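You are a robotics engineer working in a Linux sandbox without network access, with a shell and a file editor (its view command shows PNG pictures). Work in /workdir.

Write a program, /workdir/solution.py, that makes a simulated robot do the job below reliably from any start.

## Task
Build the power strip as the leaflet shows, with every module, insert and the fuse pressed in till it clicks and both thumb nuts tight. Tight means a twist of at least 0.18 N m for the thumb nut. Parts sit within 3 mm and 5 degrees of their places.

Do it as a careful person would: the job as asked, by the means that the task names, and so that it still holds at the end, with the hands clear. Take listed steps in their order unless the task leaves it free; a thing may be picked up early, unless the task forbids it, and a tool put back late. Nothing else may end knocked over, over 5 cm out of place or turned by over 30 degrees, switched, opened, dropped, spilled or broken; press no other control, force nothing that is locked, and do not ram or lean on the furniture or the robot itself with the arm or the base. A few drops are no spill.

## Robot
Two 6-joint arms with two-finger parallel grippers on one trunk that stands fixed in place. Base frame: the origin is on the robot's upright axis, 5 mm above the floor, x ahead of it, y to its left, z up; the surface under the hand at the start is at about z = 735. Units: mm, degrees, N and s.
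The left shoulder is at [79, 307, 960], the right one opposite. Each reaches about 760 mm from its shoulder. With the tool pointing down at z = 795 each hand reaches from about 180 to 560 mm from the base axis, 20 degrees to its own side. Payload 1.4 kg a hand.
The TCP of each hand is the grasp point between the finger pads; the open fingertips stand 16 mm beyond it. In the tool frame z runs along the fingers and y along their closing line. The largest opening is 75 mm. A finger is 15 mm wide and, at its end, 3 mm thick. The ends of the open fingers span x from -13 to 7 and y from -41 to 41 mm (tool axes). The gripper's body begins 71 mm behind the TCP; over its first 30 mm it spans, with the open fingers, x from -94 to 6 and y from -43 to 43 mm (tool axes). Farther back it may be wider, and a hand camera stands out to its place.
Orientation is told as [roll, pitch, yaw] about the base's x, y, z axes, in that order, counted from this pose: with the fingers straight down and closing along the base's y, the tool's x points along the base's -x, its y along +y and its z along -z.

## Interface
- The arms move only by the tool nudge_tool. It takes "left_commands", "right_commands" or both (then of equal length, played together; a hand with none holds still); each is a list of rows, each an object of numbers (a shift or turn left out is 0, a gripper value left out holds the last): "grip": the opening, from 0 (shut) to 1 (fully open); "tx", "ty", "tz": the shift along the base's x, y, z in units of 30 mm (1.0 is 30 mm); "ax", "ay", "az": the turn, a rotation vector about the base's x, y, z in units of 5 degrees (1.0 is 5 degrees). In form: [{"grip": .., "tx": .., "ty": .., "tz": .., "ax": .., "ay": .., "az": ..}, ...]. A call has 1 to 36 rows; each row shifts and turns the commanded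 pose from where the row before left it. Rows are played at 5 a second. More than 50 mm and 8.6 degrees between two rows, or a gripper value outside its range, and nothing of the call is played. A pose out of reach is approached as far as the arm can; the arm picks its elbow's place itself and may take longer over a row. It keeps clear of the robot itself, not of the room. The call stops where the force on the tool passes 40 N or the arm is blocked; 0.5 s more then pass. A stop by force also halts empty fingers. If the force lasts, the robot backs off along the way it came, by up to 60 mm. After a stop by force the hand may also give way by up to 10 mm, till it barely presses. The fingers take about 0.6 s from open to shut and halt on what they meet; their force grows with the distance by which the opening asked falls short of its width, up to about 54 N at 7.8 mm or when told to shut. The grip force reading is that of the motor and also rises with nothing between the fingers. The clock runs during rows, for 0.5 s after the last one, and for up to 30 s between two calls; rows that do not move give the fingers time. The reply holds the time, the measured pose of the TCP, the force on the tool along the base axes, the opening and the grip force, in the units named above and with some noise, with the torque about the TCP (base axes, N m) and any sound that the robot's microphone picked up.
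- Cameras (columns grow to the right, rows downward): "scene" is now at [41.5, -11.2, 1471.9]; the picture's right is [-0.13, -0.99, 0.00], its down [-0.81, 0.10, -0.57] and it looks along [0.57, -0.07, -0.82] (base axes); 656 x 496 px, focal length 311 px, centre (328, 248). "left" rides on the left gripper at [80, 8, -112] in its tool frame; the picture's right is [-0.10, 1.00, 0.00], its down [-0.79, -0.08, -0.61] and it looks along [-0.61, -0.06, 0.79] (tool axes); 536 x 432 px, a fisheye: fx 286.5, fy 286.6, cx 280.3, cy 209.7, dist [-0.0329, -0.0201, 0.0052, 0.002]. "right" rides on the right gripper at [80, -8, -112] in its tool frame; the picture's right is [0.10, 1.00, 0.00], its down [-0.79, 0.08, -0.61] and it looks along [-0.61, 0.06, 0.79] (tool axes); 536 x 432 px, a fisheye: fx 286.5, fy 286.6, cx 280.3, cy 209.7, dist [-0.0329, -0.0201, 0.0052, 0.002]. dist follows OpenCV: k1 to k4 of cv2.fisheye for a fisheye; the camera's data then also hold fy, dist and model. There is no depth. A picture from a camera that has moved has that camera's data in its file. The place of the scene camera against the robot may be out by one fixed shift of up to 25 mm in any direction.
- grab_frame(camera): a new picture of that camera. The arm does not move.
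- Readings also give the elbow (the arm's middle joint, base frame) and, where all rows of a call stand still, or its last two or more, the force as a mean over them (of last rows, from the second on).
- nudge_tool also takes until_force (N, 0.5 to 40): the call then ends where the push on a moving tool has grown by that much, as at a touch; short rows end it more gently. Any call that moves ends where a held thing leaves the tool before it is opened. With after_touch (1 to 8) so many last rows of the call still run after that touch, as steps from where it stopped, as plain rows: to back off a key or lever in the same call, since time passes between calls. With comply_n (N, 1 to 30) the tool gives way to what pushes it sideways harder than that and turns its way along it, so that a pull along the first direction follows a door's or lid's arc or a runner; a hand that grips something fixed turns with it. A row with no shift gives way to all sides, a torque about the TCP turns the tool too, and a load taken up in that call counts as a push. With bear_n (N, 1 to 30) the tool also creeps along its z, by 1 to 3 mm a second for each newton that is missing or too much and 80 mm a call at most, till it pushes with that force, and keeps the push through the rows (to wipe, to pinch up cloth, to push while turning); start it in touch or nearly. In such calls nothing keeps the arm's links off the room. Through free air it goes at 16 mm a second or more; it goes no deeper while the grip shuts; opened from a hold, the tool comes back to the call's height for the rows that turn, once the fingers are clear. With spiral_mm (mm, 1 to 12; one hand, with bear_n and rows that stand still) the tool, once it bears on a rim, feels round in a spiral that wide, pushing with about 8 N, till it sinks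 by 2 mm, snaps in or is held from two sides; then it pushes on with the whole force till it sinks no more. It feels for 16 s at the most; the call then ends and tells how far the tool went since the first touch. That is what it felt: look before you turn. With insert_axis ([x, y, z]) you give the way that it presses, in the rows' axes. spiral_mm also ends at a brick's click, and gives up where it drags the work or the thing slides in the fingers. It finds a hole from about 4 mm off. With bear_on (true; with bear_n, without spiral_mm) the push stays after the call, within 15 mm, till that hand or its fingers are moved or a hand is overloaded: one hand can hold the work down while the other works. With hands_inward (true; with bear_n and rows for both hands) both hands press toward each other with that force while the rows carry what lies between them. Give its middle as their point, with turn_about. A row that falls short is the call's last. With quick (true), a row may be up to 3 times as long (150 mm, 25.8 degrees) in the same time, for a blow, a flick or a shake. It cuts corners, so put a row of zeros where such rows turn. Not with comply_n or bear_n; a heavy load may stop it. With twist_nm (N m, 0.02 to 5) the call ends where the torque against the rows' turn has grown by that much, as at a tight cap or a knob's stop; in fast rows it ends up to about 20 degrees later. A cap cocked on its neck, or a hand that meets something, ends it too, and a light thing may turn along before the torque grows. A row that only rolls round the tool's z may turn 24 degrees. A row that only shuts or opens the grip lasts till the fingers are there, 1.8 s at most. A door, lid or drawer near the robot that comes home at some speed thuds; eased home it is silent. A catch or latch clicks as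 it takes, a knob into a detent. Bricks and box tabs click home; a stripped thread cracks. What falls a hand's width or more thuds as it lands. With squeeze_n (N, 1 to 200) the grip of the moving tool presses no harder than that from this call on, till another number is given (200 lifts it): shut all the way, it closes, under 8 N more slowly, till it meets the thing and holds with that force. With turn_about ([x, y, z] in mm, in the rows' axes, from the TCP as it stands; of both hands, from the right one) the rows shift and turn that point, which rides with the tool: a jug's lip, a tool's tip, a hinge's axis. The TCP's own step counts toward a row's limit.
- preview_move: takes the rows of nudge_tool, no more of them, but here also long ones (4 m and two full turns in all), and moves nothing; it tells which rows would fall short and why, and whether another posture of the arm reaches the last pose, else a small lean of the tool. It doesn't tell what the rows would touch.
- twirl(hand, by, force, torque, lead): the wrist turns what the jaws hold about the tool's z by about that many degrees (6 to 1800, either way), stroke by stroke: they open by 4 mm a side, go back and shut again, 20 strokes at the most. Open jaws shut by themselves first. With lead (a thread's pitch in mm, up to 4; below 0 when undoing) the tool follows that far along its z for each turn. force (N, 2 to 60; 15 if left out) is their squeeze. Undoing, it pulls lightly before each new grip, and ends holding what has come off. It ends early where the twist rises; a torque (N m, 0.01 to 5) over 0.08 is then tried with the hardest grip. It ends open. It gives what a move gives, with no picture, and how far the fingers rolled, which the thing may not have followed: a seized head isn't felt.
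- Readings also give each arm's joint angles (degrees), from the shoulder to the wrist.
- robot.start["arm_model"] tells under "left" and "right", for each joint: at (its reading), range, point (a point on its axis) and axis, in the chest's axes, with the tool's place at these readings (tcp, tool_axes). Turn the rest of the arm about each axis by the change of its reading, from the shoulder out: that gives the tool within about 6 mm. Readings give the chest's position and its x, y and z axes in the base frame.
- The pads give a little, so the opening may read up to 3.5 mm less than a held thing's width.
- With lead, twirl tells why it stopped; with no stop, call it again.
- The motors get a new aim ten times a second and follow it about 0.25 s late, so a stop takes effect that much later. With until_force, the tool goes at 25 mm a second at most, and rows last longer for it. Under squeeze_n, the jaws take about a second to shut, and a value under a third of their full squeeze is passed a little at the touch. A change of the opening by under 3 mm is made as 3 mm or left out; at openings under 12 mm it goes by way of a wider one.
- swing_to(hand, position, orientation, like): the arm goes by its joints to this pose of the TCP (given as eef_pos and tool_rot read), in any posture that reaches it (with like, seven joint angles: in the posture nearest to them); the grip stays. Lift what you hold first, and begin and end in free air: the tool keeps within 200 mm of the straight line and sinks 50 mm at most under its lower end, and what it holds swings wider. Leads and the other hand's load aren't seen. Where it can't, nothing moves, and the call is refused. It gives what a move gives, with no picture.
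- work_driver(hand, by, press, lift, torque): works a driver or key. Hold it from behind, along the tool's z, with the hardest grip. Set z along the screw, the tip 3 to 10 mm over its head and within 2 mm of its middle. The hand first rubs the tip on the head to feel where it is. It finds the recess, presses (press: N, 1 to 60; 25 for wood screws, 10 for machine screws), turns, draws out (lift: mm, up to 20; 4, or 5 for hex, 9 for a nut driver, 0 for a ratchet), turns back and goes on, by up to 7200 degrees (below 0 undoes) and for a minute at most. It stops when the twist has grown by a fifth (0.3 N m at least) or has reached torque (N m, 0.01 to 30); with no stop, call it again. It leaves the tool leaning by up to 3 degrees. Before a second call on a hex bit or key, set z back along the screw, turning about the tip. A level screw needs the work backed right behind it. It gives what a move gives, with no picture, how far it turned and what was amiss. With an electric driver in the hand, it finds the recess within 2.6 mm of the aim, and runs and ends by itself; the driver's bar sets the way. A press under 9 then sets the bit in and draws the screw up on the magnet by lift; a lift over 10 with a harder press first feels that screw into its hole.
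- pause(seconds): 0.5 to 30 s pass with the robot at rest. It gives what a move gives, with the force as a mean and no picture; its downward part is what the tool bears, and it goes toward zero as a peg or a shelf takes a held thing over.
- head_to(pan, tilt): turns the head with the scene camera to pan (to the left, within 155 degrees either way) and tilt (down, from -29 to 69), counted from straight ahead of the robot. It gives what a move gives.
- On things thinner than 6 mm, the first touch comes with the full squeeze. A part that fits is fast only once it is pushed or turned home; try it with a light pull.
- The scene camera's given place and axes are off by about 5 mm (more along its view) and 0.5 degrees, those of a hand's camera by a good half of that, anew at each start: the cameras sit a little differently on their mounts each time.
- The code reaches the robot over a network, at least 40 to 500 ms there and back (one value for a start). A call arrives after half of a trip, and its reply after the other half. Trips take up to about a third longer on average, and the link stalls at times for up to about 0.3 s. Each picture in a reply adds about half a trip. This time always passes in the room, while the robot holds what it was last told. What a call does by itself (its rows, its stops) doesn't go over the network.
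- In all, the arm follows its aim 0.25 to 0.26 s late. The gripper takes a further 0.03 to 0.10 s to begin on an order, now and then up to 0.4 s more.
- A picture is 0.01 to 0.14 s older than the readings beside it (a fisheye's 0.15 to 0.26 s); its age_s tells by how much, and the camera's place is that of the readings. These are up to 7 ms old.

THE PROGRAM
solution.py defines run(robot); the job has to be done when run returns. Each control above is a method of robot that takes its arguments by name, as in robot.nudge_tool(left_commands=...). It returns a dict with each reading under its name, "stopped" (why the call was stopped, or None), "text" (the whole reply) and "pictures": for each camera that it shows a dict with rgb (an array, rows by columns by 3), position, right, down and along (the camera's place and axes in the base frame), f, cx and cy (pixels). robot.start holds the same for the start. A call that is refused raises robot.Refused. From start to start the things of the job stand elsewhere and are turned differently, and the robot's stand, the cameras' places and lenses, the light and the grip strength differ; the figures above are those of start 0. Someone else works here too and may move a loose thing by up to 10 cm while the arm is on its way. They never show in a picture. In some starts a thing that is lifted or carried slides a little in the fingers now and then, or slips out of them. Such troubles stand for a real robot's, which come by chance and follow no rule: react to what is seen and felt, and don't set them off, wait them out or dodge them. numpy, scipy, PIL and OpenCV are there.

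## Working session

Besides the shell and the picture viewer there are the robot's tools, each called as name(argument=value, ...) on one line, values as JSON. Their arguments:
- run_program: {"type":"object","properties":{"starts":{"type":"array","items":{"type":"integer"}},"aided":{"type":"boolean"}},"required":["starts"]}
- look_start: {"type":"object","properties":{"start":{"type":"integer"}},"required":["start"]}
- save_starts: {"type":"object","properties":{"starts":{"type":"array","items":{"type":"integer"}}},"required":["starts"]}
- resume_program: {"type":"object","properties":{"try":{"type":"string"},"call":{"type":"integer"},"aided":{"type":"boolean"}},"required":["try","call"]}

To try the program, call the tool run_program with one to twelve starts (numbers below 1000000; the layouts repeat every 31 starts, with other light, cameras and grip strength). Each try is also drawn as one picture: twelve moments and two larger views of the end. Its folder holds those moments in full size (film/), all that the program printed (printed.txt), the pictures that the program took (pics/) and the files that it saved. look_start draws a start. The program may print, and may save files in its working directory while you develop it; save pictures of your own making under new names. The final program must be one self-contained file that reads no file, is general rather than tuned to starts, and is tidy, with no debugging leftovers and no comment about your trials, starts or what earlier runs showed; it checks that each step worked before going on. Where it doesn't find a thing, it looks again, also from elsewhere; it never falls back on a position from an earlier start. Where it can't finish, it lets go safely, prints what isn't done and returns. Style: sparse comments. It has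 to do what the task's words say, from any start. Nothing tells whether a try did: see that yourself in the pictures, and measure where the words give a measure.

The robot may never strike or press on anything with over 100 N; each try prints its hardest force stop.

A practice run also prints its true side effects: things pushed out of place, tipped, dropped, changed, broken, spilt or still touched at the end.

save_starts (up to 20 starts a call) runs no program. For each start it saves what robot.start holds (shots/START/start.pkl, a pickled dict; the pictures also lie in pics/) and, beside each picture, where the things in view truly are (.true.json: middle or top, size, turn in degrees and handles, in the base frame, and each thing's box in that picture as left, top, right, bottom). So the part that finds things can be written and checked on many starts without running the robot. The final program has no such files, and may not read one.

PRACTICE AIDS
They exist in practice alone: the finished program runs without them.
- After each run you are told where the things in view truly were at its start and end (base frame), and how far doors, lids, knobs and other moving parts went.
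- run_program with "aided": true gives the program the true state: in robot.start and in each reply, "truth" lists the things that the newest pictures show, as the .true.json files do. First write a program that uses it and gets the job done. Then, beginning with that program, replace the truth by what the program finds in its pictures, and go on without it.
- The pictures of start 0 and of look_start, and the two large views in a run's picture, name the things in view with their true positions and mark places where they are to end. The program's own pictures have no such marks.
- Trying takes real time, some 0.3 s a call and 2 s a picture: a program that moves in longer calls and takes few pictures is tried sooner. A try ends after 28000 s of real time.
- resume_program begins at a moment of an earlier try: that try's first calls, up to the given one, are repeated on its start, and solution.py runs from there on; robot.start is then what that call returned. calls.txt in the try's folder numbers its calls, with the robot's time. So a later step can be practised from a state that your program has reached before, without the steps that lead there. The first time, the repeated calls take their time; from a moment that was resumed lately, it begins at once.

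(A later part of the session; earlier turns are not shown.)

run_program(starts=[93,94,95,96,97,98,99,100,101,102,103,111], aided=true)

```text
start 93: the program ran to its end; ended at 1757 s after 759 calls; force stops 0; side effects: none; picture: runs/045_start93/film.png
truly, at the start (base frame, mm): module channel middle [518.0, -61.0, 763.0], turned 81.0 degrees; end block middle [716.0, 186.0, 750.0], turned 8.0 degrees; end block middle [457.0, -378.0, 750.0], turned -5.0 degrees; strip cover middle [396.0, -25.0, 745.0], turned 76.0 degrees; fuse module middle [567.0, -393.0, 753.0], turned -158.0 degrees; mains module middle [409.0, 356.0, 753.0], turned -162.0 degrees; mains module middle [437.0, -286.0, 753.0], turned -107.0 degrees; mains module middle [342.0, -509.0, 753.0], turned -78.0 degrees; charger module middle [537.0, 338.0, 753.0], turned -111.0 degrees; data module middle [429.0, 269.0, 753.0], turned 148.0 degrees; data insert middle [297.0, -103.0, 742.0], turned 119.0 degrees; data insert middle [540.0, 207.0, 742.0], turned -115.0 degrees; fuse carrier middle [461.0, -512.0, 743.0], turned -94.0 degrees; thumb nut middle [328.0, 1.0, 742.0], turned -17.0 degrees; thumb nut middle [347.0, -337.0, 742.0], turned -175.0 degrees; fuse block middle [336.0, -416.0, 745.0], turned -99.0 degrees
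truly, at the end (base frame, mm): module channel middle [515.0, -60.0, 763.0], turned 81.0 degrees; end block middle [489.0, -224.0, 756.0], turned -99.0 degrees; strip cover middle [515.0, -59.0, 766.0], turned 81.0 degrees; fuse module middle [496.0, -181.0, 759.0], turned -99.0 degrees; mains module middle [518.0, -36.0, 759.0], turned 81.0 degrees; mains module middle [511.0, -84.0, 759.0], turned -98.0 degrees; mains module middle [503.0, -132.0, 759.0], turned 81.0 degrees; charger module middle [526.0, 13.0, 759.0], turned 81.0 degrees; data module middle [533.0, 61.0, 759.0], turned 80.0 degrees; data insert middle [532.0, 50.0, 776.0], turned 81.0 degrees; data insert middle [535.0, 72.0, 776.0], turned 80.0 degrees; fuse carrier middle [496.0, -181.0, 773.0], turned -112.0 degrees; thumb nut middle [489.0, -223.0, 784.0], turned -5.0 degrees; thumb nut middle [540.0, 103.0, 784.0], turned -33.0 degrees; fuse block middle [336.0, -416.0, 745.0], turned -99.0 degrees; visiting cards middle [309.0, -614.0, 744.0], turned -3.0 degrees

start 94: the program ran to its end; ended at 2016 s after 794 calls; force stops 0; side effects: none; picture: runs/045_start94/film.png
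truly, at the start (base frame, mm): module channel middle [499.0, 116.0, 759.0], turned -73.0 degrees; end block middle [413.0, 418.0, 747.0], turned 168.0 degrees; end block middle [400.0, -49.0, 747.0], turned 64.0 degrees; strip cover middle [360.0, 174.0, 742.0], turned 97.0 degrees; fuse module middle [317.0, -140.0, 750.0], turned 131.0 degrees; mains module middle [238.0, 399.0, 750.0], turned 144.0 degrees; mains module middle [495.0, -344.0, 750.0], turned -99.0 degrees; mains module middle [573.0, -253.0, 750.0], turned 111.0 degrees; charger module middle [365.0, 505.0, 750.0], turned 61.0 degrees; data module middle [239.0, 487.0, 750.0], turned 100.0 degrees; data insert middle [598.0, 550.0, 740.0], turned 88.0 degrees; data insert middle [442.0, 482.0, 740.0], turned 77.0 degrees; fuse carrier middle [455.0, -258.0, 740.0], turned 175.0 degrees; thumb nut middle [215.0, 209.0, 740.0], turned 43.0 degrees; thumb nut middle [312.0, -40.0, 740.0], turned 13.0 degrees; fuse block middle [385.0, -239.0, 742.0], turned -82.0 degrees
truly, at the end (base frame, mm): module channel middle [486.0, 112.0, 759.0], turned -80.0 degrees; end block middle [513.0, -41.0, 753.0], turned 100.0 degrees; strip cover middle [486.0, 113.0, 762.0], turned 100.0 degrees; fuse module middle [467.0, 225.0, 755.0], turned 100.0 degrees; mains module middle [490.0, 89.0, 756.0], turned 100.0 degrees; mains module middle [482.0, 135.0, 755.0], turned -80.0 degrees; mains module middle [474.0, 180.0, 755.0], turned 100.0 degrees; charger module middle [498.0, 44.0, 756.0], turned -80.0 degrees; data module middle [506.0, -1.0, 756.0], turned -80.0 degrees; data insert middle [504.0, 10.0, 772.0], turned -79.0 degrees; data insert middle [508.0, -11.0, 772.0], turned -79.0 degrees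; fuse carrier middle [467.0, 225.0, 769.0], turned -129.0 degrees; thumb nut middle [513.0, -41.0, 779.0], turned 74.0 degrees; thumb nut middle [460.0, 265.0, 779.0], turned 120.0 degrees; visiting cards middle [416.0, -437.0, 761.0], turned 14.0 degrees; welcome box left lid wing middle [429.0, -653.0, 734.0], turned to 0.0 degrees (shut 90.0, open 0.0)
truly, parts that move: welcome box left lid wing turns from 90 (shut) to 0 (open) degrees: 0 at the start, 0 to 0 on the way, 0 at the end
white module: the white module isn't where it should be

start 95: the program ran to its end; ended at 1846 s after 772 calls; force stops 0; side effects: none; picture: runs/045_start95/film.png
truly, at the start (base frame, mm): module channel middle [435.0, -65.0, 763.0], turned -92.0 degrees; end block middle [237.0, -70.0, 750.0], turned -121.0 degrees; end block middle [520.0, -215.0, 750.0], turned 8.0 degrees; strip cover middle [334.0, -71.0, 745.0], turned -92.0 degrees; fuse module middle [379.0, -460.0, 753.0], turned 89.0 degrees; mains module middle [416.0, 206.0, 753.0], turned 113.0 degrees; mains module middle [381.0, -365.0, 753.0], turned -127.0 degrees; mains module middle [574.0, -387.0, 753.0], turned -44.0 degrees; charger module middle [498.0, 366.0, 753.0], turned 141.0 degrees; data module middle [389.0, 335.0, 753.0], turned -58.0 degrees; data insert middle [520.0, 107.0, 741.0], turned -79.0 degrees; data insert middle [601.0, 238.0, 741.0], turned 22.0 degrees; fuse carrier middle [239.0, -279.0, 742.0], turned 123.0 degrees; thumb nut middle [513.0, -74.0, 741.0], turned 145.0 degrees; thumb nut middle [250.0, -221.0, 741.0], turned -104.0 degrees; fuse block middle [287.0, -398.0, 744.0], turned -93.0 degrees
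truly, at the end (base frame, mm): module channel middle [436.0, -65.0, 763.0], turned -92.0 degrees; end block middle [430.0, -240.0, 756.0], turned 88.0 degrees; strip cover middle [435.0, -65.0, 766.0], turned -92.0 degrees; fuse module middle [439.0, 64.0, 759.0], turned -92.0 degrees; mains module middle [438.0, 13.0, 759.0], turned 88.0 degrees; mains module middle [436.0, -39.0, 759.0], turned -92.0 degrees; mains module middle [435.0, -91.0, 759.0], turned 89.0 degrees; charger module middle [433.0, -143.0, 759.0], turned 88.0 degrees; data module middle [432.0, -194.0, 759.0], turned -91.0 degrees; data insert middle [432.0, -183.0, 777.0], turned -91.0 degrees; data insert middle [432.0, -206.0, 777.0], turned -91.0 degrees; fuse carrier middle [439.0, 64.0, 774.0], turned 174.0 degrees; thumb nut middle [430.0, -240.0, 786.0], turned 174.0 degrees; thumb nut middle [441.0, 110.0, 786.0], turned 100.0 degrees; fuse block middle [287.0, -398.0, 744.0], turned -93.0 degrees; visiting cards middle [283.0, -598.0, 744.0], turned 3.0 degrees
fuse module: the fuse module lies otherwise than planned
red module: the red module isn't where it should be

start 96: the program ran to its end; ended at 3366 s after 839 calls; force stops 0; side effects: strip data on the floor; picture: runs/045_start96/film.png
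truly, at the start (base frame, mm): 
truly, at the end (base frame, mm): 
truly, parts that move: welcome box left lid wing turns from 90 (shut) to 0 (open) degrees: 0 at the start, 0 to 0 on the way, 0 at the end; welcome box lid flap turns from 90 (shut) to 0 (open) degrees: 0 at the start, 0 to 0 on the way, 0 at the end; welcome box left back ear turns from 90 (shut) to 0 (open) degrees: 0 at the start, 0 to 0 on the way, 0 at the end; welcome box lid turns from 90 (shut) to 0 (open) degrees: 0 at the start, 0 to 0 on the way, 0 at the end; welcome box right lid wing turns from 90 (shut) to 0 (open) degrees: 0 at the start, 0 to 0 on the way, 0 at the end
data module: the data module can't be turned the right way
data module: the data module isn't to be found
data module: the data module isn't to be found
data module: the data module isn't to be found
data module: the data module isn't to be found
data module: the data module isn't to be found
data module: the data module isn't to be found

start 97: the program ran to its end; ended at 2399 s after 1163 calls; force stops 0; side effects: none; picture: runs/045_start97/film.png
truly, at the start (base frame, mm): module channel middle [575.0, 131.0, 766.0], turned -73.0 degrees; end block middle [564.0, 399.0, 754.0], turned 83.0 degrees; end block middle [402.0, -112.0, 754.0], turned 53.0 degrees; strip cover middle [451.0, 100.0, 750.0], turned -82.0 degrees; fuse module middle [794.0, -253.0, 757.0], turned 140.0 degrees; mains module middle [437.0, 325.0, 757.0], turned 178.0 degrees; mains module middle [608.0, -273.0, 757.0], turned 174.0 degrees; mains module middle [646.0, -171.0, 757.0], turned -107.0 degrees; charger module middle [462.0, 432.0, 757.0], turned 149.0 degrees; data module middle [370.0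, 143.0, 757.0], turned -115.0 degrees; data insert middle [364.0, 345.0, 747.0], turned 179.0 degrees; data insert middle [626.0, 457.0, 747.0], turned 18.0 degrees; fuse carrier middle [472.0, -191.0, 748.0], turned -10.0 degrees; thumb nut middle [467.0, -131.0, 747.0], turned 167.0 degrees; thumb nut middle [358.0, 274.0, 747.0], turned 35.0 degrees; visiting cards middle [546.0, -502.0, 750.0], turned 16.0 degrees
truly, at the end (base frame, mm): module channel middle [570.0, 131.0, 766.0], turned -75.0 degrees; end block middle [609.0, -15.0, 760.0], turned 105.0 degrees; strip cover middle [570.0, 131.0, 769.0], turned -75.0 degrees; fuse module middle [541.0, 239.0, 762.0], turned 105.0 degrees; mains module middle [553.0, 196.0, 763.0], turned -75.0 degrees; mains module middle [564.0, 152.0, 762.0], turned 105.0 degrees; mains module middle [576.0, 109.0, 763.0], turned -75.0 degrees; charger module middle [588.0, 66.0, 763.0], turned 105.0 degrees; data module middle [599.0, 23.0, 763.0], turned -75.0 degrees; data insert middle [597.0, 33.0, 778.0], turned -75.0 degrees; data insert middle [602.0, 13.0, 778.0], turned 105.0 degrees; fuse carrier middle [541.0, 239.0, 776.0], turned -118.0 degrees; thumb nut middle [610.0, -15.0, 785.0], turned 122.0 degrees; thumb nut middle [531.0, 277.0, 785.0], turned -166.0 degrees; visiting cards middle [546.0, -502.0, 750.0], turned 16.0 degrees; fuse block middle [507.0, -306.0, 749.0], turned -80.0 degrees
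truly, parts that move: welcome box lid flap turns from 90 (shut) to 0 (open) degrees: 0 at the start, 0 to 0 on the way, 0 at the end
end block: the end block doesn't sit in its place
end block: the fingers missed the end block

start 98: the program ran to its end; ended at 1941 s after 867 calls; force stops 0; side effects: none; picture: runs/045_start98/film.png
truly, at the start (base frame, mm): module channel middle [470.0, 6.0, 770.0], turned -106.0 degrees; end block middle [628.0, 205.0, 759.0], turned 176.0 degrees; end block middle [474.0, -218.0, 759.0], turned 55.0 degrees; strip cover middle [363.0, 28.0, 754.0], turned -108.0 degrees; fuse module middle [472.0, -301.0, 761.0], turned -18.0 degrees; mains module middle [543.0, 327.0, 761.0], turned -31.0 degrees; mains module middle [543.0, -159.0, 761.0], turned -125.0 degrees; mains module middle [380.0, -302.0, 761.0], turned -141.0 degrees; charger module middle [463.0, 306.0, 761.0], turned 86.0 degrees; data module middle [502.0, 431.0, 761.0], turned 151.0 degrees; data insert middle [390.0, 252.0, 751.0], turned 0.0 degrees; data insert middle [453.0, 232.0, 751.0], turned 56.0 degrees; fuse carrier middle [262.0, -211.0, 752.0], turned -141.0 degrees; thumb nut middle [323.0, -174.0, 752.0], turned 172.0 degrees; thumb nut middle [278.0, -44.0, 752.0], turned 167.0 degrees; fuse block middle [291.0, -310.0, 754.0], turned -103.0 degrees
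truly, at the end (base frame, mm): module channel middle [468.0, 6.0, 770.0], turned -107.0 degrees; end block middle [422.0, -140.0, 764.0], turned 73.0 degrees; strip cover middle [467.0, 5.0, 773.0], turned -107.0 degrees; fuse module middle [501.0, 113.0, 767.0], turned 73.0 degrees; mains module middle [461.0, -16.0, 767.0], turned -107.0 degrees; mains module middle [474.0, 27.0, 767.0], turned -108.0 degrees; mains module middle [488.0, 70.0, 767.0], turned -108.0 degrees; charger module middle [448.0, -59.0, 767.0], turned -108.0 degrees; data module middle [434.0, -102.0, 767.0], turned -107.0 degrees; data insert middle [437.0, -92.0, 783.0], turned 73.0 degrees; data insert middle [431.0, -112.0, 783.0], turned -107.0 degrees; fuse carrier middle [501.0, 113.0, 781.0], turned 62.0 degrees; thumb nut middle [422.0, -139.0, 790.0], turned -24.0 degrees; thumb nut middle [513.0, 150.0, 790.0], turned -46.0 degrees; visiting cards middle [252.0, -506.0, 754.0], turned -7.0 degrees; paper clips middle [382.0, -541.0, 754.0], turned -23.0 degrees
truly, parts that move: welcome box right lid wing turns from 90 (shut) to 0 (open) degrees: 0 at the start, 0 to 0 on the way, 0 at the end; welcome box left lid wing turns from 90 (shut) to 0 (open) degrees: 0 at the start, 0 to 0 on the way, 0 at the end
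white module: the white module isn't where it should be
yellow insert: the fingers missed the yellow insert

start 99: the program ran to its end; ended at 1622 s after 733 calls; force stops 0; side effects: none; picture: runs/045_start99/film.png
truly, at the start (base frame, mm): module channel middle [455.0, 3.0, 760.0], turned -95.0 degrees; end block middle [461.0, 231.0, 749.0], turned -178.0 degrees; end block middle [471.0, -257.0, 749.0], turned 101.0 degrees; strip cover middle [313.0, -63.0, 744.0], turned -90.0 degrees; fuse module middle [238.0, -37.0, 751.0], turned 172.0 degrees; mains module middle [372.0, 334.0, 751.0], turned -58.0 degrees; mains module middle [458.0, -348.0, 751.0], turned -47.0 degrees; mains module middle [379.0, -459.0, 751.0], turned -20.0 degrees; charger module middle [293.0, 295.0, 751.0], turned -176.0 degrees; data module middle [701.0, 297.0, 751.0], turned -152.0 degrees; data insert middle [446.0, 350.0, 741.0], turned 161.0 degrees; data insert middle [393.0, 219.0, 741.0], turned 11.0 degrees; thumb nut middle [256.0, -128.0, 741.0], turned -97.0 degrees; thumb nut middle [335.0, 223.0, 741.0], turned 22.0 degrees; fuse block middle [337.0, -346.0, 744.0], turned -89.0 degrees; visiting cards middle [346.0, -545.0, 761.0], turned 7.0 degrees
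truly, at the end (base frame, mm): module channel middle [455.0, 3.0, 760.0], turned -95.0 degrees; end block middle [441.0, -150.0, 754.0], turned -95.0 degrees; strip cover middle [455.0, 2.0, 763.0], turned -95.0 degrees; fuse module middle [464.0, 116.0, 757.0], turned 85.0 degrees; mains module middle [461.0, 70.0, 757.0], turned -95.0 degrees; mains module middle [457.0, 25.0, 758.0], turned 85.0 degrees; mains module middle [453.0, -20.0, 757.0], turned 85.0 degrees; charger module middle [449.0, -65.0, 758.0], turned 85.0 degrees; data module middle [445.0, -110.0, 757.0], turned -95.0 degrees; data insert middle [445.0, -100.0, 773.0], turned -95.0 degrees; data insert middle [444.0, -121.0, 773.0], turned -95.0 degrees; fuse carrier middle [464.0, 116.0, 770.0], turned -74.0 degrees; thumb nut middle [441.0, -150.0, 780.0], turned 140.0 degrees; thumb nut middle [468.0, 155.0, 780.0], turned -179.0 degrees; visiting cards middle [346.0, -545.0, 761.0], turned 7.0 degrees; fuse block middle [337.0, -346.0, 744.0], turned -89.0 degrees
red module: the right arm stopped short: stopped in row 6 (right hand): the held thing left the tool; the commanded pose is now the measured one
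cover: the left arm stopped short: stopped in row 4 (left hand): the held thing left the tool; the commanded pose is now the measured one

start 100: the program ran to its end; ended at 1148 s after 474 calls; force stops 0; side effects: none; picture: runs/045_start100/film.png
truly, at the start (base frame, mm): module channel middle [489.0, -141.0, 770.0], turned -108.0 degrees; end block middle [590.0, 136.0, 758.0], turned -40.0 degrees; end block middle [174.0, -465.0, 758.0], turned 168.0 degrees; strip cover middle [328.0, -194.0, 754.0], turned 77.0 degrees; fuse module middle [332.0, -550.0, 761.0], turned -30.0 degrees; mains module middle [406.0, 295.0, 761.0], turned -98.0 degrees; mains module middle [389.0, -467.0, 761.0], turned -88.0 degrees; mains module middle [208.0, -358.0, 761.0], turned -82.0 degrees; charger module middle [508.0, 138.0, 761.0], turned 11.0 degrees; data module middle [550.0, 294.0, 761.0], turned -92.0 degrees; data insert middle [654.0, 218.0, 751.0], turned -96.0 degrees; data insert middle [697.0, 120.0, 751.0], turned 99.0 degrees; fuse carrier middle [366.0, -396.0, 752.0], turned -85.0 degrees; thumb nut middle [213.0, -275.0, 751.0], turned 104.0 degrees; thumb nut middle [466.0, -360.0, 751.0], turned 3.0 degrees; fuse block middle [250.0, -442.0, 753.0], turned -101.0 degrees
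truly, at the end (base frame, mm): module channel middle [361.0, -437.0, 780.0], turned -166.0 degrees; end block middle [590.0, 136.0, 758.0], turned -40.0 degrees; end block middle [171.0, -466.0, 758.0], turned 173.0 degrees; strip cover middle [327.0, -194.0, 754.0], turned 77.0 degrees; fuse module middle [469.0, -411.0, 770.0], turned 14.0 degrees; mains module middle [425.0, -422.0, 773.0], turned -166.0 degrees; mains module middle [382.0, -432.0, 776.0], turned -166.0 degrees; mains module middle [339.0, -443.0, 778.0], turned 14.0 degrees; charger module middle [375.0, 44.0, 761.0], turned 49.0 degrees; data module middle [550.0, 294.0, 761.0], turned -92.0 degrees; data insert middle [654.0, 218.0, 751.0], turned -96.0 degrees; data insert middle [697.0, 120.0, 751.0], turned 99.0 degrees; fuse carrier middle [346.0, -364.0, 752.0], turned 76.0 degrees; thumb nut middle [213.0, -275.0, 751.0], turned 104.0 degrees; thumb nut middle [460.0, -354.0, 751.0], turned 8.0 degrees; fuse block middle [246.0, -451.0, 753.0], turned -98.0 degrees
charger: the charger doesn't click
charger: the channel isn't where it should be
charger: the channel isn't where it should be
charger: the right arm stopped short: stopped in row 8 (right hand): the held thing left the tool; the commanded pose is now the measured one
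charger: the channel isn't where it should be
charger: the channel isn't where it should be
charger: the channel isn't where it should be

start 101: the program ran to its end; ended at 1784 s after 709 calls; force stops 0; side effects: none; picture: runs/045_start101/film.png
truly, at the start (base frame, mm): module channel middle [478.0, -58.0, 760.0], turned -97.0 degrees; end block middle [355.0, 165.0, 747.0], turned 148.0 degrees; end block middle [323.0, -468.0, 747.0], turned -167.0 degrees; strip cover middle [344.0, -76.0, 742.0], turned -96.0 degrees; fuse module middle [622.0, -349.0, 750.0], turned 170.0 degrees; mains module middle [514.0, 246.0, 750.0], turned -15.0 degrees; mains module middle [492.0, -505.0, 750.0], turned 178.0 degrees; mains module middle [627.0, -424.0, 750.0], turned 121.0 degrees; charger module middle [332.0, 384.0, 750.0], turned -54.0 degrees; data module middle [572.0, 7.0, 750.0], turned -138.0 degrees; data insert middle [287.0, 4.0, 739.0], turned 44.0 degrees; data insert middle [631.0, 212.0, 739.0], turned 118.0 degrees; fuse carrier middle [504.0, -330.0, 740.0], turned -49.0 degrees; thumb nut middle [552.0, -163.0, 739.0], turned -49.0 degrees; thumb nut middle [406.0, -89.0, 739.0], turned -101.0 degrees; visiting cards middle [275.0, -597.0, 742.0], turned -1.0 degrees
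truly, at the end (base frame, mm): module channel middle [477.0, -57.0, 760.0], turned -97.0 degrees; end block middle [456.0, -221.0, 753.0], turned 83.0 degrees; strip cover middle [477.0, -58.0, 763.0], turned -97.0 degrees; fuse module middle [492.0, 64.0, 756.0], turned -97.0 degrees; mains module middle [474.0, -82.0, 756.0], turned -97.0 degrees; mains module middle [480.0, -33.0, 756.0], turned -97.0 degrees; mains module middle [486.0, 15.0, 757.0], turned -97.0 degrees; charger module middle [468.0, -130.0, 756.0], turned -97.0 degrees; data module middle [462.0, -179.0, 756.0], turned -97.0 degrees; data insert middle [463.0, -168.0, 773.0], turned -97.0 degrees; data insert middle [460.0, -190.0, 773.0], turned -97.0 degrees; fuse carrier middle [492.0, 64.0, 770.0], turned 146.0 degrees; thumb nut middle [456.0, -221.0, 781.0], turned -131.0 degrees; thumb nut middle [497.0, 107.0, 781.0], turned 143.0 degrees; fuse block middle [294.0, -398.0, 742.0], turned -97.0 degrees; visiting cards middle [275.0, -597.0, 742.0], turned -1.0 degrees
white module: the white module isn't where it should be

start 102: the program ran to its end; ended at 1771 s after 779 calls; force stops 0; side effects: none; picture: runs/045_start102/film.png
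truly, at the start (base frame, mm): module channel middle [463.0, 35.0, 757.0], turned -86.0 degrees; end block middle [642.0, 371.0, 746.0], turned 149.0 degrees; end block middle [280.0, -379.0, 746.0], turned -177.0 degrees; strip cover middle [324.0, -68.0, 741.0], turned -91.0 degrees; fuse module middle [565.0, -100.0, 748.0], turned -165.0 degrees; mains module middle [337.0, 425.0, 748.0], turned -94.0 degrees; mains module middle [589.0, -205.0, 748.0], turned 16.0 degrees; mains module middle [501.0, -349.0, 748.0], turned 104.0 degrees; charger module middle [266.0, 289.0, 748.0], turned 167.0 degrees; data module middle [543.0, 93.0, 748.0], turned -148.0 degrees; data insert middle [535.0, 157.0, 739.0], turned -10.0 degrees; data insert middle [207.0, 330.0, 739.0], turned 89.0 degrees; fuse carrier middle [402.0, -48.0, 739.0], turned 4.0 degrees; thumb nut middle [566.0, -38.0, 739.0], turned 104.0 degrees; thumb nut middle [408.0, -210.0, 739.0], turned 20.0 degrees; fuse block middle [350.0, -334.0, 752.0], turned -86.0 degrees
truly, at the end (base frame, mm): module channel middle [461.0, 35.0, 757.0], turned -87.0 degrees; end block middle [470.0, -115.0, 751.0], turned 93.0 degrees; strip cover middle [461.0, 35.0, 760.0], turned -87.0 degrees; fuse module middle [455.0, 146.0, 754.0], turned -87.0 degrees; mains module middle [457.0, 102.0, 754.0], turned 94.0 degrees; mains module middle [460.0, 57.0, 754.0], turned 93.0 degrees; mains module middle [463.0, 13.0, 754.0], turned -87.0 degrees; charger module middle [465.0, -31.0, 754.0], turned 93.0 degrees; data module middle [468.0, -76.0, 754.0], turned -87.0 degrees; data insert middle [467.0, -66.0, 769.0], turned -87.0 degrees; data insert middle [468.0, -86.0, 769.0], turned -87.0 degrees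; fuse carrier middle [455.0, 146.0, 767.0], turned 83.0 degrees; thumb nut middle [452.0, 185.0, 777.0], turned 78.0 degrees; thumb nut middle [470.0, -115.0, 777.0], turned -81.0 degrees; visiting cards middle [370.0, -533.0, 742.0], turned 10.0 degrees; fuse block middle [350.0, -334.0, 752.0], turned -86.0 degrees
truly, parts that move: welcome box left lid wing turns from 90 (shut) to 0 (open) degrees: 0 at the start, 0 to 0 on the way, 0 at the end
blue insert: the fingers missed the blue insert
blue insert: the blue insert isn't where it should be

start 103: the program ran to its end; ended at 1804 s after 826 calls; force stops 0; side effects: none; picture: runs/045_start103/film.png
truly, at the start (base frame, mm): module channel middle [513.0, 12.0, 762.0], turned -107.0 degrees; end block middle [640.0, 95.0, 750.0], turned -158.0 degrees; end block middle [293.0, -99.0, 750.0], turned 14.0 degrees; strip cover middle [395.0, -7.0, 746.0], turned -109.0 degrees; fuse module middle [314.0, -444.0, 753.0], turned 75.0 degrees; mains module middle [625.0, 224.0, 753.0], turned -133.0 degrees; mains module middle [391.0, -267.0, 753.0], turned 147.0 degrees; mains module middle [316.0, -277.0, 753.0], turned -23.0 degrees; charger module middle [500.0, 417.0, 753.0], turned -153.0 degrees; data module middle [443.0, 214.0, 753.0], turned 152.0 degrees; data insert middle [514.0, 241.0, 743.0], turned 112.0 degrees; data insert middle [748.0, 215.0, 743.0], turned 172.0 degrees; fuse carrier middle [538.0, -450.0, 744.0], turned -26.0 degrees; thumb nut middle [318.0, 18.0, 743.0], turned -120.0 degrees; thumb nut middle [273.0, -165.0, 743.0], turned -38.0 degrees; fuse block middle [307.0, -346.0, 745.0], turned -102.0 degrees
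truly, at the end (base frame, mm): module channel middle [512.0, 13.0, 762.0], turned -107.0 degrees; end block middle [466.0, -131.0, 756.0], turned -108.0 degrees; strip cover middle [512.0, 13.0, 765.0], turned -107.0 degrees; fuse module middle [545.0, 119.0, 758.0], turned 73.0 degrees; mains module middle [532.0, 76.0, 759.0], turned 73.0 degrees; mains module middle [518.0, 34.0, 759.0], turned -108.0 degrees; mains module middle [505.0, -9.0, 758.0], turned 72.0 degrees; charger module middle [492.0, -51.0, 759.0], turned -108.0 degrees; data module middle [478.0, -94.0, 758.0], turned -108.0 degrees; data insert middle [481.0, -84.0, 774.0], turned 73.0 degrees; data insert middle [475.0, -104.0, 774.0], turned 73.0 degrees; fuse carrier middle [545.0, 119.0, 771.0], turned -151.0 degrees; thumb nut middle [556.0, 156.0, 781.0], turned 69.0 degrees; thumb nut middle [467.0, -131.0, 781.0], turned -164.0 degrees; visiting cards middle [270.0, -542.0, 747.0], turned -6.0 degrees; fuse block middle [307.0, -346.0, 745.0], turned -102.0 degrees
fuse module: the fuse module isn't where it should be

start 111: the program ran to its end; ended at 1574 s after 671 calls; force stops 0; side effects: none; picture: runs/045_start111/film.png
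truly, at the start (base frame, mm): module channel middle [482.0, 112.0, 764.0], turned -98.0 degrees; end block middle [583.0, 232.0, 752.0], turned -165.0 degrees; end block middle [255.0, 93.0, 752.0], turned -48.0 degrees; strip cover middle [344.0, 152.0, 747.0], turned -101.0 degrees; fuse module middle [364.0, -358.0, 755.0], turned 172.0 degrees; mains module middle [495.0, 379.0, 755.0], turned 174.0 degrees; mains module middle [641.0, -245.0, 755.0], turned -2.0 degrees; mains module middle [484.0, -173.0, 755.0], turned -82.0 degrees; charger module middle [608.0, 397.0, 755.0], turned 4.0 degrees; data module middle [285.0, 465.0, 755.0], turned 160.0 degrees; data insert middle [385.0, 361.0, 744.0], turned -51.0 degrees; data insert middle [390.0, 514.0, 744.0], turned -8.0 degrees; fuse carrier middle [577.0, -197.0, 745.0], turned -25.0 degrees; thumb nut middle [449.0, 329.0, 744.0], turned 158.0 degrees; thumb nut middle [304.0, -115.0, 744.0], turned -92.0 degrees; visiting cards middle [260.0, -445.0, 747.0], turned -2.0 degrees
truly, at the end (base frame, mm): module channel middle [480.0, 111.0, 764.0], turned -98.0 degrees; end block middle [457.0, -44.0, 757.0], turned 82.0 degrees; strip cover middle [480.0, 111.0, 767.0], turned -98.0 degrees; fuse module middle [497.0, 226.0, 760.0], turned 82.0 degrees; mains module middle [490.0, 180.0, 760.0], turned 82.0 degrees; mains module middle [483.0, 134.0, 760.0], turned 81.0 degrees; mains module middle [477.0, 88.0, 761.0], turned -98.0 degrees; charger module middle [470.0, 43.0, 760.0], turned -99.0 degrees; data module middle [463.0, -3.0, 760.0], turned -98.0 degrees; data insert middle [465.0, 7.0, 776.0], turned -98.0 degrees; data insert middle [462.0, -14.0, 776.0], turned -98.0 degrees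; fuse carrier middle [497.0, 226.0, 774.0], turned -106.0 degrees; thumb nut middle [502.0, 266.0, 784.0], turned 69.0 degrees; thumb nut middle [458.0, -43.0, 784.0], turned 67.0 degrees; visiting cards middle [260.0, -445.0, 747.0], turned -2.0 degrees; paper clips middle [393.0, -468.0, 758.0], turned -18.0 degrees
```

```bash
cd /workdir; for d in runs/045_*; do echo $d snaps $(grep -c snap $d/log.txt) $(grep END $d/log.txt) $(grep -c "thud\|crack" $d/log.txt); grep "wring" $d/log.txt | grep True | awk '{printf "%s/%s/%s  ", $6,$8,$10}'; echo; done; cat dev/lg.py; grep -n "CHECK\|TROUBLE" runs/045_start100/log.txt runs/045_start96/log.txt | cut -d/ -f2- | cut -c1-150
```

```text
runs/045_start100 snaps 4 END 474 1397s undone [charger data module end block end block fuse blue insert yellow insert cover nut nut] 0

runs/045_start101 snaps 9 END 709 2510s undone [] 0
5.0/40.0/6.6  5.0/45.0/7.1  5.0/55.0/7.3  
runs/045_start102 snaps 9 END 779 2316s undone [] 0
3.0/40.0/6.2  5.0/43.0/6.2  3.0/39.0/6.9  
runs/045_start103 snaps 9 END 826 2418s undone [] 0
5.0/36.0/5.3  6.0/37.0/5.4  5.0/42.0/5.8  
runs/045_start111 snaps 9 END 671 2438s undone [] 0
5.0/47.0/6.8  6.0/48.0/6.4  5.0/42.0/7.3  
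runs/045_start93 snaps 9 END 759 2759s undone [] 0
5.0/39.0/6.9  7.0/47.0/6.8  5.0/43.0/7.5  
runs/045_start94 snaps 9 END 794 3253s undone [] 0
7.0/38.0/6.2  7.0/39.0/6.2  7.0/42.0/6.9  
runs/045_start95 snaps 9 END 772 2423s undone [] 0
5.0/41.0/7.1  5.0/41.0/6.7  5.0/50.0/7.7  
runs/045_start96 snaps 5 END 839 4052s undone [data module end block end block fuse blue insert yellow insert cover nut nut] 2

runs/045_start97 snaps 9 END 1163 3779s undone [] 0
5.0/32.0/7.9  8.0/45.0/7.3  5.0/37.0/8.5  
runs/045_start98 snaps 9 END 867 2500s undone [] 0
6.0/42.0/7.9  7.0/41.0/6.2  6.0/48.0/8.4  
runs/045_start99 snaps 9 END 733 2066s undone [] 0
4.0/36.0/5.6  4.0/41.0/5.3  4.0/38.0/6.2  
# lg.py RUN[_S] [from [to]] : compact log (env V=1: with all views)
import sys,glob,re,os
r=sys.argv[1]; d=glob.glob(f'/workdir/runs/{int(r.split("_")[0]):03d}_start{r.split("_")[1] if "_" in r else "*"}')[0]
lo,hi=(list(map(int,sys.argv[2:4]))+[0,10**9][len(sys.argv[2:4]):]); n=0; out=''; V=os.environ.get('V')
for l in open(d+'/log.txt'):
    l=l.strip(); m=re.match(r'(?:see |== CHECKPOINT |!call |TROUBLE )?(\d+) ',l); n=int(m[1]) if m else n
    if not lo<=n<=hi or re.match(r'[~^]+$',l) or re.search(r"\{'stops so far': '[^']*'\}",l): continue
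    if l.startswith('see'):
        if 'fingers' in l: continue
        m=re.search(r'(\S+) (\d+) \[(.*)\]',l)
        if not V and 'BAD' not in l and float(m[1])>.74 and max(abs(float(x)) for x in m[3].split())<2.5: continue
        l=re.sub(r'see (\d+) (\w\w\w)[a-z ]*',r'@\1 \2 ',l); l=re.sub(r' \[(-?0\.[0-3] ?){3}\]','',l)
    l=re.sub(r'^\d+ settle \((\d)\) \[(\S+ \S+ \S+) .*',r's\1[\2]',l); l=re.sub(r'^(\d+) lower \(\d+\) ',r'\1L',l); l=re.sub(r'^\d+ press \(\d+\) (F\d+) ',r'\1',l)
    l=re.sub(r'^\d+ spin \(\d+\) ','t',l); l=re.sub(r'^s0\[.*','',l)
    l=re.sub(r"!call \d+ nudge_tool \{'heard': '(\w+)'.*",r'*\1*',l); l=re.sub(r'^\d+ take \(\d+\) (gap \S+) inhand \[(\S+) \S+ (\S+) \S+ (\S+).*',r'\1 [\2 \3 \4]',l)
    if l.startswith('!call') and 'stopped' in l: continue
    l=re.sub(r'(; the commanded| \(the readings| cpu \d).*','',l).replace(' module','').replace('CHECKPOINT ','')
    l=l.replace('-0.0','0').replace(' 0.0',' 0').replace('[0.0','[0'); l=re.sub(r'(?<![\d])0\.','.',l); l=re.sub(r'(\d\d\d)\.\d',r'\1',l); l=re.sub(r'(\d)\.0\b',r'\1',l)
    out+=('\n' if ' take ' in l and 'at [' in l or l.startswith(('==','File','Trace','TROUBLE')) else ' ')+l[:260]
print(out)
045_start100/log.txt:58:== CHECKPOINT 68 survey 250s cpu 45
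045_start100/log.txt:76:== CHECKPOINT 94 fuse module 313s cpu 47
045_start100/log.txt:101:== CHECKPOINT 133 white module 396s cpu 55
045_start100/log.txt:129:== CHECKPOINT 175 red module 490s cpu 60
045_start100/log.txt:156:== CHECKPOINT 211 white module 566s cpu 64
045_start100/log.txt:212:TROUBLE 292 the charger doesn't click
045_start100/log.txt:227:TROUBLE 317 the channel isn't where it should be
045_start100/log.txt:242:TROUBLE 341 the channel isn't where it should be
045_start100/log.txt:255:TROUBLE 365 the right arm stopped short: stopped in row 8 (right hand): the held thing left the tool; the commanded pose is n
045_start100/log.txt:280:TROUBLE 403 the channel isn't where it should be
045_start100/log.txt:295:TROUBLE 429 the channel isn't where it should be
045_start100/log.txt:309:TROUBLE 455 the channel isn't where it should be
045_start100/log.txt:327:== CHECKPOINT 455 end 1323s cpu 242
045_start96/log.txt:59:== CHECKPOINT 79 survey 288s cpu 48
045_start96/log.txt:86:== CHECKPOINT 121 fuse module 373s cpu 55
045_start96/log.txt:119:== CHECKPOINT 173 white module 501s cpu 68
045_start96/log.txt:145:== CHECKPOINT 210 red module 568s cpu 73
045_start96/log.txt:172:== CHECKPOINT 254 white module 663s cpu 84
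045_start96/log.txt:212:== CHECKPOINT 310 charger 819s cpu 106
045_start96/log.txt:259:TROUBLE 368 the data module can't be turned the right way
045_start96/log.txt:280:TROUBLE 451 the data module isn't to be found
045_start96/log.txt:299:TROUBLE 528 the data module isn't to be found
045_start96/log.txt:318:TROUBLE 605 the data module isn't to be found
045_start96/log.txt:337:TROUBLE 682 the data module isn't to be found
045_start96/log.txt:357:TROUBLE 757 the data module isn't to be found
045_start96/log.txt:377:TROUBLE 832 the data module isn't to be found
045_start96/log.txt:400:== CHECKPOINT 832 end 4038s cpu 1284
```

```bash
cd /workdir; python dev/lg.py 045_100 211 320; python dev/lg.py 045_96 310 372; cat dev/mv.py; python dev/mv.py 45_100 238 300
```

```text
 211 admit (0) 0 [-5.5 -5 .9] 0
== 211 white 566s
211 take charger left at [510 140 743] w 41.6 lean 6 -> 6 [380 50 743] stage 11.1 @215 cha .93 84 [2.5 1.3 .3] s1[-.4 -.7 1.1] gap 40.6 [-.5 -.1 -.4] s1[-2.2 -.7 -1]
228 take charger right at [376 49.9 743] w 41.6 lean 18 -> 18 [474 -199 749] final 6.5 @232 cha .90 82 [3.5 .3 .7] s1[-1.2 -.5 -.2] gap 40.9 [-1.5 -.6 0] s2[-.7 -.2 -.2] @242 cha .73 558 244L[.5 -.2 4.1] F13[4.7 -.5 .4] F16[3.6 -.2 -2.7] F19[3.6 -.5 -2.6] F22[3.2 .1 -2.7] F25[1.3 1 -5.6] F28[2 1.9 -6.9] F31[1.9 2 -7] F19[3.2 -1.2 -2.7] F22[3 -.3 -2.4] F25[2.8 1.1 -4] F28[2.2 2.2 -6.5] F31[3.1 2.1 -6.8] s2[2.5 2.5 1] @264 cha .97 852 [11.5 -8 -14.7] 265L[.8 -.9 10.3] F12[-.9 -.9 5.7] F12[.3 -.5 5.9] 270L[.5 -.6 9.7] F12[.3 .3 5.7] F12[.8 -.4 5.8] 276L[2.4 .2 4.6] F13[2.4 -.9 1.7] F16[1.9 -.5 -1.3] F19[3.2 -1.3 -.9] F22[2.5 -.4 -1.1] F25[1.2 1.2 -4.2] F28[1.1 1.7 -5.5] F31[1.8 2 -5.6] F19[2.6 -1.3 -1] F22[2.4 .6 -1.3] F25[1.6 1.2 -3.6] F28[.8 1.7 -5.3] F31[.9 1.7 -5.8]
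TROUBLE 292 the charger doesn't click 292 recover @299 cha 00 0 BAD @301 cha 07 16 BAD s2[1.1 -.4 1.3] @309 cha 05 12 BAD
309 take charger right at [390 108 743] w 41.6 lean 12 -> 12 [466 -208 749] final 6.4 @311 cha 01 2 BAD s1[-.8 .2 -.2] gap 40.8 [.3 -.5 -.2] @317 cha 00 2 BAD @317 cha .46 61 BAD
TROUBLE 317 the channel isn't where it should be 317 recover
 310 admit (0) 0 [-2.5 7 2.4] 1
== 310 charger 819s 310 fingertips (0) .2 left 8 310 fingertips (0) .1 left 8 s1[-.2 -2.2 -1.8] 318 seek data 320 fingertips (0) 0 left 0 320 fingertips (0) 0 left 0 s1[-.8 1.1 1.4] 328 seek data @330 cha .86 305 [-3 -1.2 -.7] 330 fingertips (0) 0 left 0 330 fingertips (0) 0 left 0 s1[-.1 -.4 -.1] 338 seek data 340 fingertips (0) .1 left 0 340 fingertips (0) .1 left 0 s1[.5 -.1 -1.1] 348 seek data 350 fingertips (0) .1 left 0 350 fingertips (0) 0 left 0 s1[-.3 .2 -.8] *thud* 358 seek data 360 fingertips (0) inf left 0 360 fingertips (0) .1 left 0 s1[.2 -.5 .1] !call 366 nudge_tool {'heard': 'thud, thud'}
TROUBLE 368 the data can't be turned the right way 368 recover
import sys; sys.path.insert(0,'/workdir/dev')
from lib import *
M=pickle.load(open(rundir(sys.argv[1])+'/moves.pkl','rb'))
for n,side,fn,q0,q,aim,F,T,gap in M:
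    if int(sys.argv[2])<=n<=int(sys.argv[3]): print(n,fn[:6],np.round(q,1),'lag',np.round(aim-q,2),np.round(F).astype(int),*([T,gap] if len(sys.argv)>4 else []))
239 glide [ 10.1  31.7  96.3  41.7 -17.  -62.1] lag [-0.32  0.63  0.38 -0.39 -0.27 -0.57] [2 0 1]
240 settle [ 10.9  34.1  97.5  38.  -16.5 -61.4] lag [ 0.22  0.65  0.43 -0.5   0.3   0.17] [0 0 0]
241 settle [ 10.8  33.9  97.7  37.8 -16.8 -61.8] lag [ 0.29  0.79  0.2  -0.4   0.47  0.51] [ 0 -1  0]
243 lower [ 11.7  37.2  99.1  32.6 -16.3 -60.8] lag [ 0.09  1.18  0.18 -0.42  0.2   0.35] [ 0 -1  2]
244 lower [ 11.7  37.5  99.5  31.6 -16.4 -60.8] lag [ 0.14  1.79  0.19 -0.92  0.25  0.35] [-2  0  4]
245 bear [ 11.8  38.3  99.6  31.2 -16.3 -60.6] lag [-0.36  4.21  2.13  3.39  1.52 -0.2 ] [ 1  0 14]
246 bear [ 11.7  38.7  99.8  30.8 -16.3 -60.6] lag [-0.23  5.2   2.76  3.53  1.79 -0.21] [ 1  0 17]
247 bear [ 11.7  38.7 100.   30.8 -16.3 -60.6] lag [-0.21  6.4   3.3   3.4   2.06 -0.22] [ 1  0 22]
248 bear [ 11.7  38.9 100.1  30.8 -16.3 -60.6] lag [-0.21  7.33  3.68  3.73  2.29 -0.21] [ 2  0 26]
249 bear [ 11.5  39.3 100.2  30.9 -16.4 -60.7] lag [-0.07  7.81  4.15  4.04  2.62 -0.11] [ 1  2 27]
250 bear [ 11.6  39.7 100.   31.  -16.3 -60.6] lag [-0.18  8.73  5.01  3.72  2.83 -0.22] [ 0  1 31]
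251 bear [ 11.6  39.8 100.   31.1 -16.3 -60.6] lag [-0.18  9.7   5.61  3.8   3.06 -0.18] [ 1  2 33]
252 relax [ 11.6  38.5  99.4  31.  -16.6 -60.7] lag [0.05 1.22 0.57 0.09 0.37 0.06] [-4  0  4]
253 bear [ 11.6  39.   99.5  31.2 -16.3 -60.6] lag [-0.13  6.09  3.73  3.06  2.07 -0.17] [ 1  1 21]
254 bear [ 11.6  39.   99.9  31.1 -16.4 -60.7] lag [-0.15  7.25  3.94  3.45  2.35 -0.12] [ 0  0 24]
255 bear [ 11.7  39.4  99.7  31.5 -16.3 -60.7] lag [-0.22  7.74  4.66  3.48  2.57 -0.13] [-1  0 26]
256 bear [ 11.7  39.7  99.8  31.3 -16.3 -60.7] lag [-0.24  8.5   5.14  3.69  2.79 -0.14] [ 2  2 28]
257 bear [ 11.7  39.8  99.9  31.1 -16.3 -60.6] lag [-0.27  9.65  5.67  3.85  3.14 -0.19] [ 2  0 34]
258 relax [ 11.7  38.5  99.4  30.9 -16.6 -60.6] lag [0.02 1.28 0.47 0.18 0.23 0.02] [0 0 7]
259 glide [ 11.6  37.2  99.1  33.7 -16.5 -60.7] lag [-0.02 -2.38 -1.86  2.22 -0.17 -0.11] [ 1  2 -6]
260 glide [ 11.8  37.2  98.5  34.7 -16.5 -60.5] lag [ 0.04 -2.62 -1.42  1.65 -0.58  0.1 ] [ 0  1 -7]
261 glide [ 10.2  33.6  97.2  41.2 -16.9 -62.3] lag [-0.4  -2.66 -1.48  0.97 -0.28 -0.34] [ 1  0 -7]
262 settle [ 10.6  34.5  97.3  39.5 -15.9 -61.6] lag [ 0.46  0.15  0.5  -2.06 -0.38  0.43] [ 0 -1  2]
263 settle [ 11.   34.   97.2  37.6 -17.  -61.7] lag [ 0.19  0.48  0.65 -0.76  0.39  0.52] [0 0 1]
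265 lower [  9.1  33.6 105.1  30.  -18.5 -63.3] lag [ 0.39  1.08  0.7  -1.47  0.52  0.59] [-2 -1  3]
266 bear [  9.1  34.3 105.4  29.9 -17.7 -63.2] lag [0.02 3.6  2.13 2.8  1.52 0.06] [ 3  2 12]
267 bear [  9.2  34.3 105.4  29.8 -17.7 -63.2] lag [-0.08  4.16  2.42  2.02  1.48  0.04] [ 2  2 14]
268 relax [  9.1  34.  105.4  29.7 -17.9 -63.3] lag [0.05 0.3  0.05 0.14 0.22 0.07] [-1  0  1]
269 glide [  8.9  32.1 104.6  32.6 -18.  -63.4] lag [-0.41 -1.06 -0.63  0.85 -0.75 -0.44] [ 0  0 -1]
270 lower [  9.1  33.4 105.6  29.5 -18.5 -63.2] lag [ 0.26  1.18  0.33 -0.98  0.41  0.4 ] [-1  0  3]
271 bear [  9.   34.3 105.4  30.  -18.  -63.3] lag [-0.02  3.68  2.15  2.63  1.79  0.04] [-1  2 11]
272 bear [  9.   34.3 105.5  29.7 -18.  -63.2] lag [-0.03  4.19  2.34  2.14  1.78 -0.04] [ 0  1 13]
273 relax [  9.2  33.9 105.4  29.7 -18.1 -63.1] lag [-0.14  0.33  0.09  0.08  0.1  -0.11] [0 0 1]
274 glide [  8.8  31.9 104.4  33.5 -18.2 -63.4] lag [-0.29 -0.8  -0.5  -0.05 -0.51 -0.44] [-1  0 -2]
275 lower [  9.4  33.6 105.4  29.4 -18.4 -62.9] lag [ 0.2   0.96  0.52 -0.92  0.39  0.33] [-2 -1  3]
276 lower [  9.4  34.2 105.7  28.6 -18.4 -62.9] lag [ 0.19  1.44  0.69 -1.66  0.43  0.35] [-1  0  3]
277 bear [  9.2  34.6 106.   28.4 -18.  -63. ] lag [-0.1   4.24  2.04  3.38  1.95 -0.13] [ 1  0 12]
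278 bear [  9.1  35.1 106.1  28.2 -18.1 -63.2] lag [-0.06  4.98  2.82  3.5   2.38  0.01] [ 2  1 14]
279 bear [  9.2  35.3 106.1  28.2 -18.  -63.1] lag [-0.13  6.12  3.56  3.33  2.69 -0.02] [ 0  1 21]
280 bear [  9.2  35.5 106.2  28.3 -18.  -63.2] lag [-0.11  6.96  3.95  3.65  3.04  0.04] [-2  1 25]
281 bear [  9.1  36.  106.2  28.4 -18.1 -63.3] lag [-0.04  7.37  4.43  3.95  3.48  0.1 ] [ 0  1 26]
282 bear [  9.1  36.2 106.3  28.3 -18.1 -63.2] lag [-0.05  8.44  5.04  3.85  3.82  0.06] [ 1  0 30]
283 bear [  9.2  36.3 106.2  28.4 -18.  -63.2] lag [-0.12  9.39  5.68  3.94  4.13  0.02] [ 1  0 33]
284 relax [  9.2  35.1 105.6  28.3 -18.3 -63.1] lag [-0.    1.23  0.56  0.13  0.32 -0.06] [-4 -1  4]
285 bear [  9.2  35.5 105.7  28.7 -18.1 -63.2] lag [-0.07  5.88  3.93  2.9   2.73  0.04] [ 0  0 20]
286 bear [  9.3  35.7 105.7  29.  -17.9 -63.2] lag [-0.2   6.72  4.38  3.    2.92  0.  ] [-2  1 24]
287 bear [  9.2  36.  105.9  28.8 -17.9 -63.2] lag [-0.13  7.32  4.8   3.47  3.33  0.07] [-1  2 27]
288 bear [  9.2  36.4 105.9  28.8 -18.  -63.3] lag [-0.06  8.2   5.4   3.47  3.73  0.13] [ 0  2 30]
289 bear [  9.2  36.5 105.9  28.8 -17.9 -63.3] lag [-0.08  9.16  6.02  3.54  4.05  0.16] [-1  2 32]
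290 relax [  9.2  35.4 105.   29.1 -18.2 -63.2] lag [-0.05  1.13  0.82 -0.21  0.29 -0.13] [-4 -1  2]
291 glide [  9.2  34.5 103.4  33.1 -18.1 -63.2] lag [-0.03 -2.89 -0.52  1.09 -0.17 -0.12] [ 0  0 -8]
292 glide [  9.4  34.3 103.3  33.2 -18.2 -63.1] lag [ 0.01 -3.   -0.69  1.44 -0.47 -0.05] [ 1  0 -7]
293 relax [  9.3  34.6 103.6  32.8 -18.1 -63.1] lag [ 0.08 -0.25 -0.21  0.42 -0.09 -0.  ] [ 1  1 -4]
294 recove [  9.4  34.6 103.5  32.8 -18.1 -63.2] lag [ 0.01 -0.25 -0.2   0.39 -0.09  0.03] [ 0  0 -5]
295 glide [  9.4  32.1 100.3  41.5 -17.1 -63.2] lag [-0.15 -3.12 -1.    0.41 -1.07 -0.24] [ 0  0 -8]
296 cross [-42.9   7.7  96.7  75.5   0.1  -3. ] lag [-0.25 -0.93 -0.29  0.77  0.29  0.4 ] [ 1  0 -1]
300 cross [52.1 48.7 71.6 37.8  0.5  1.8] lag [ 0.18  0.94 -1.14 -0.18  0.31  0.35] [-2 -3 -1]
```

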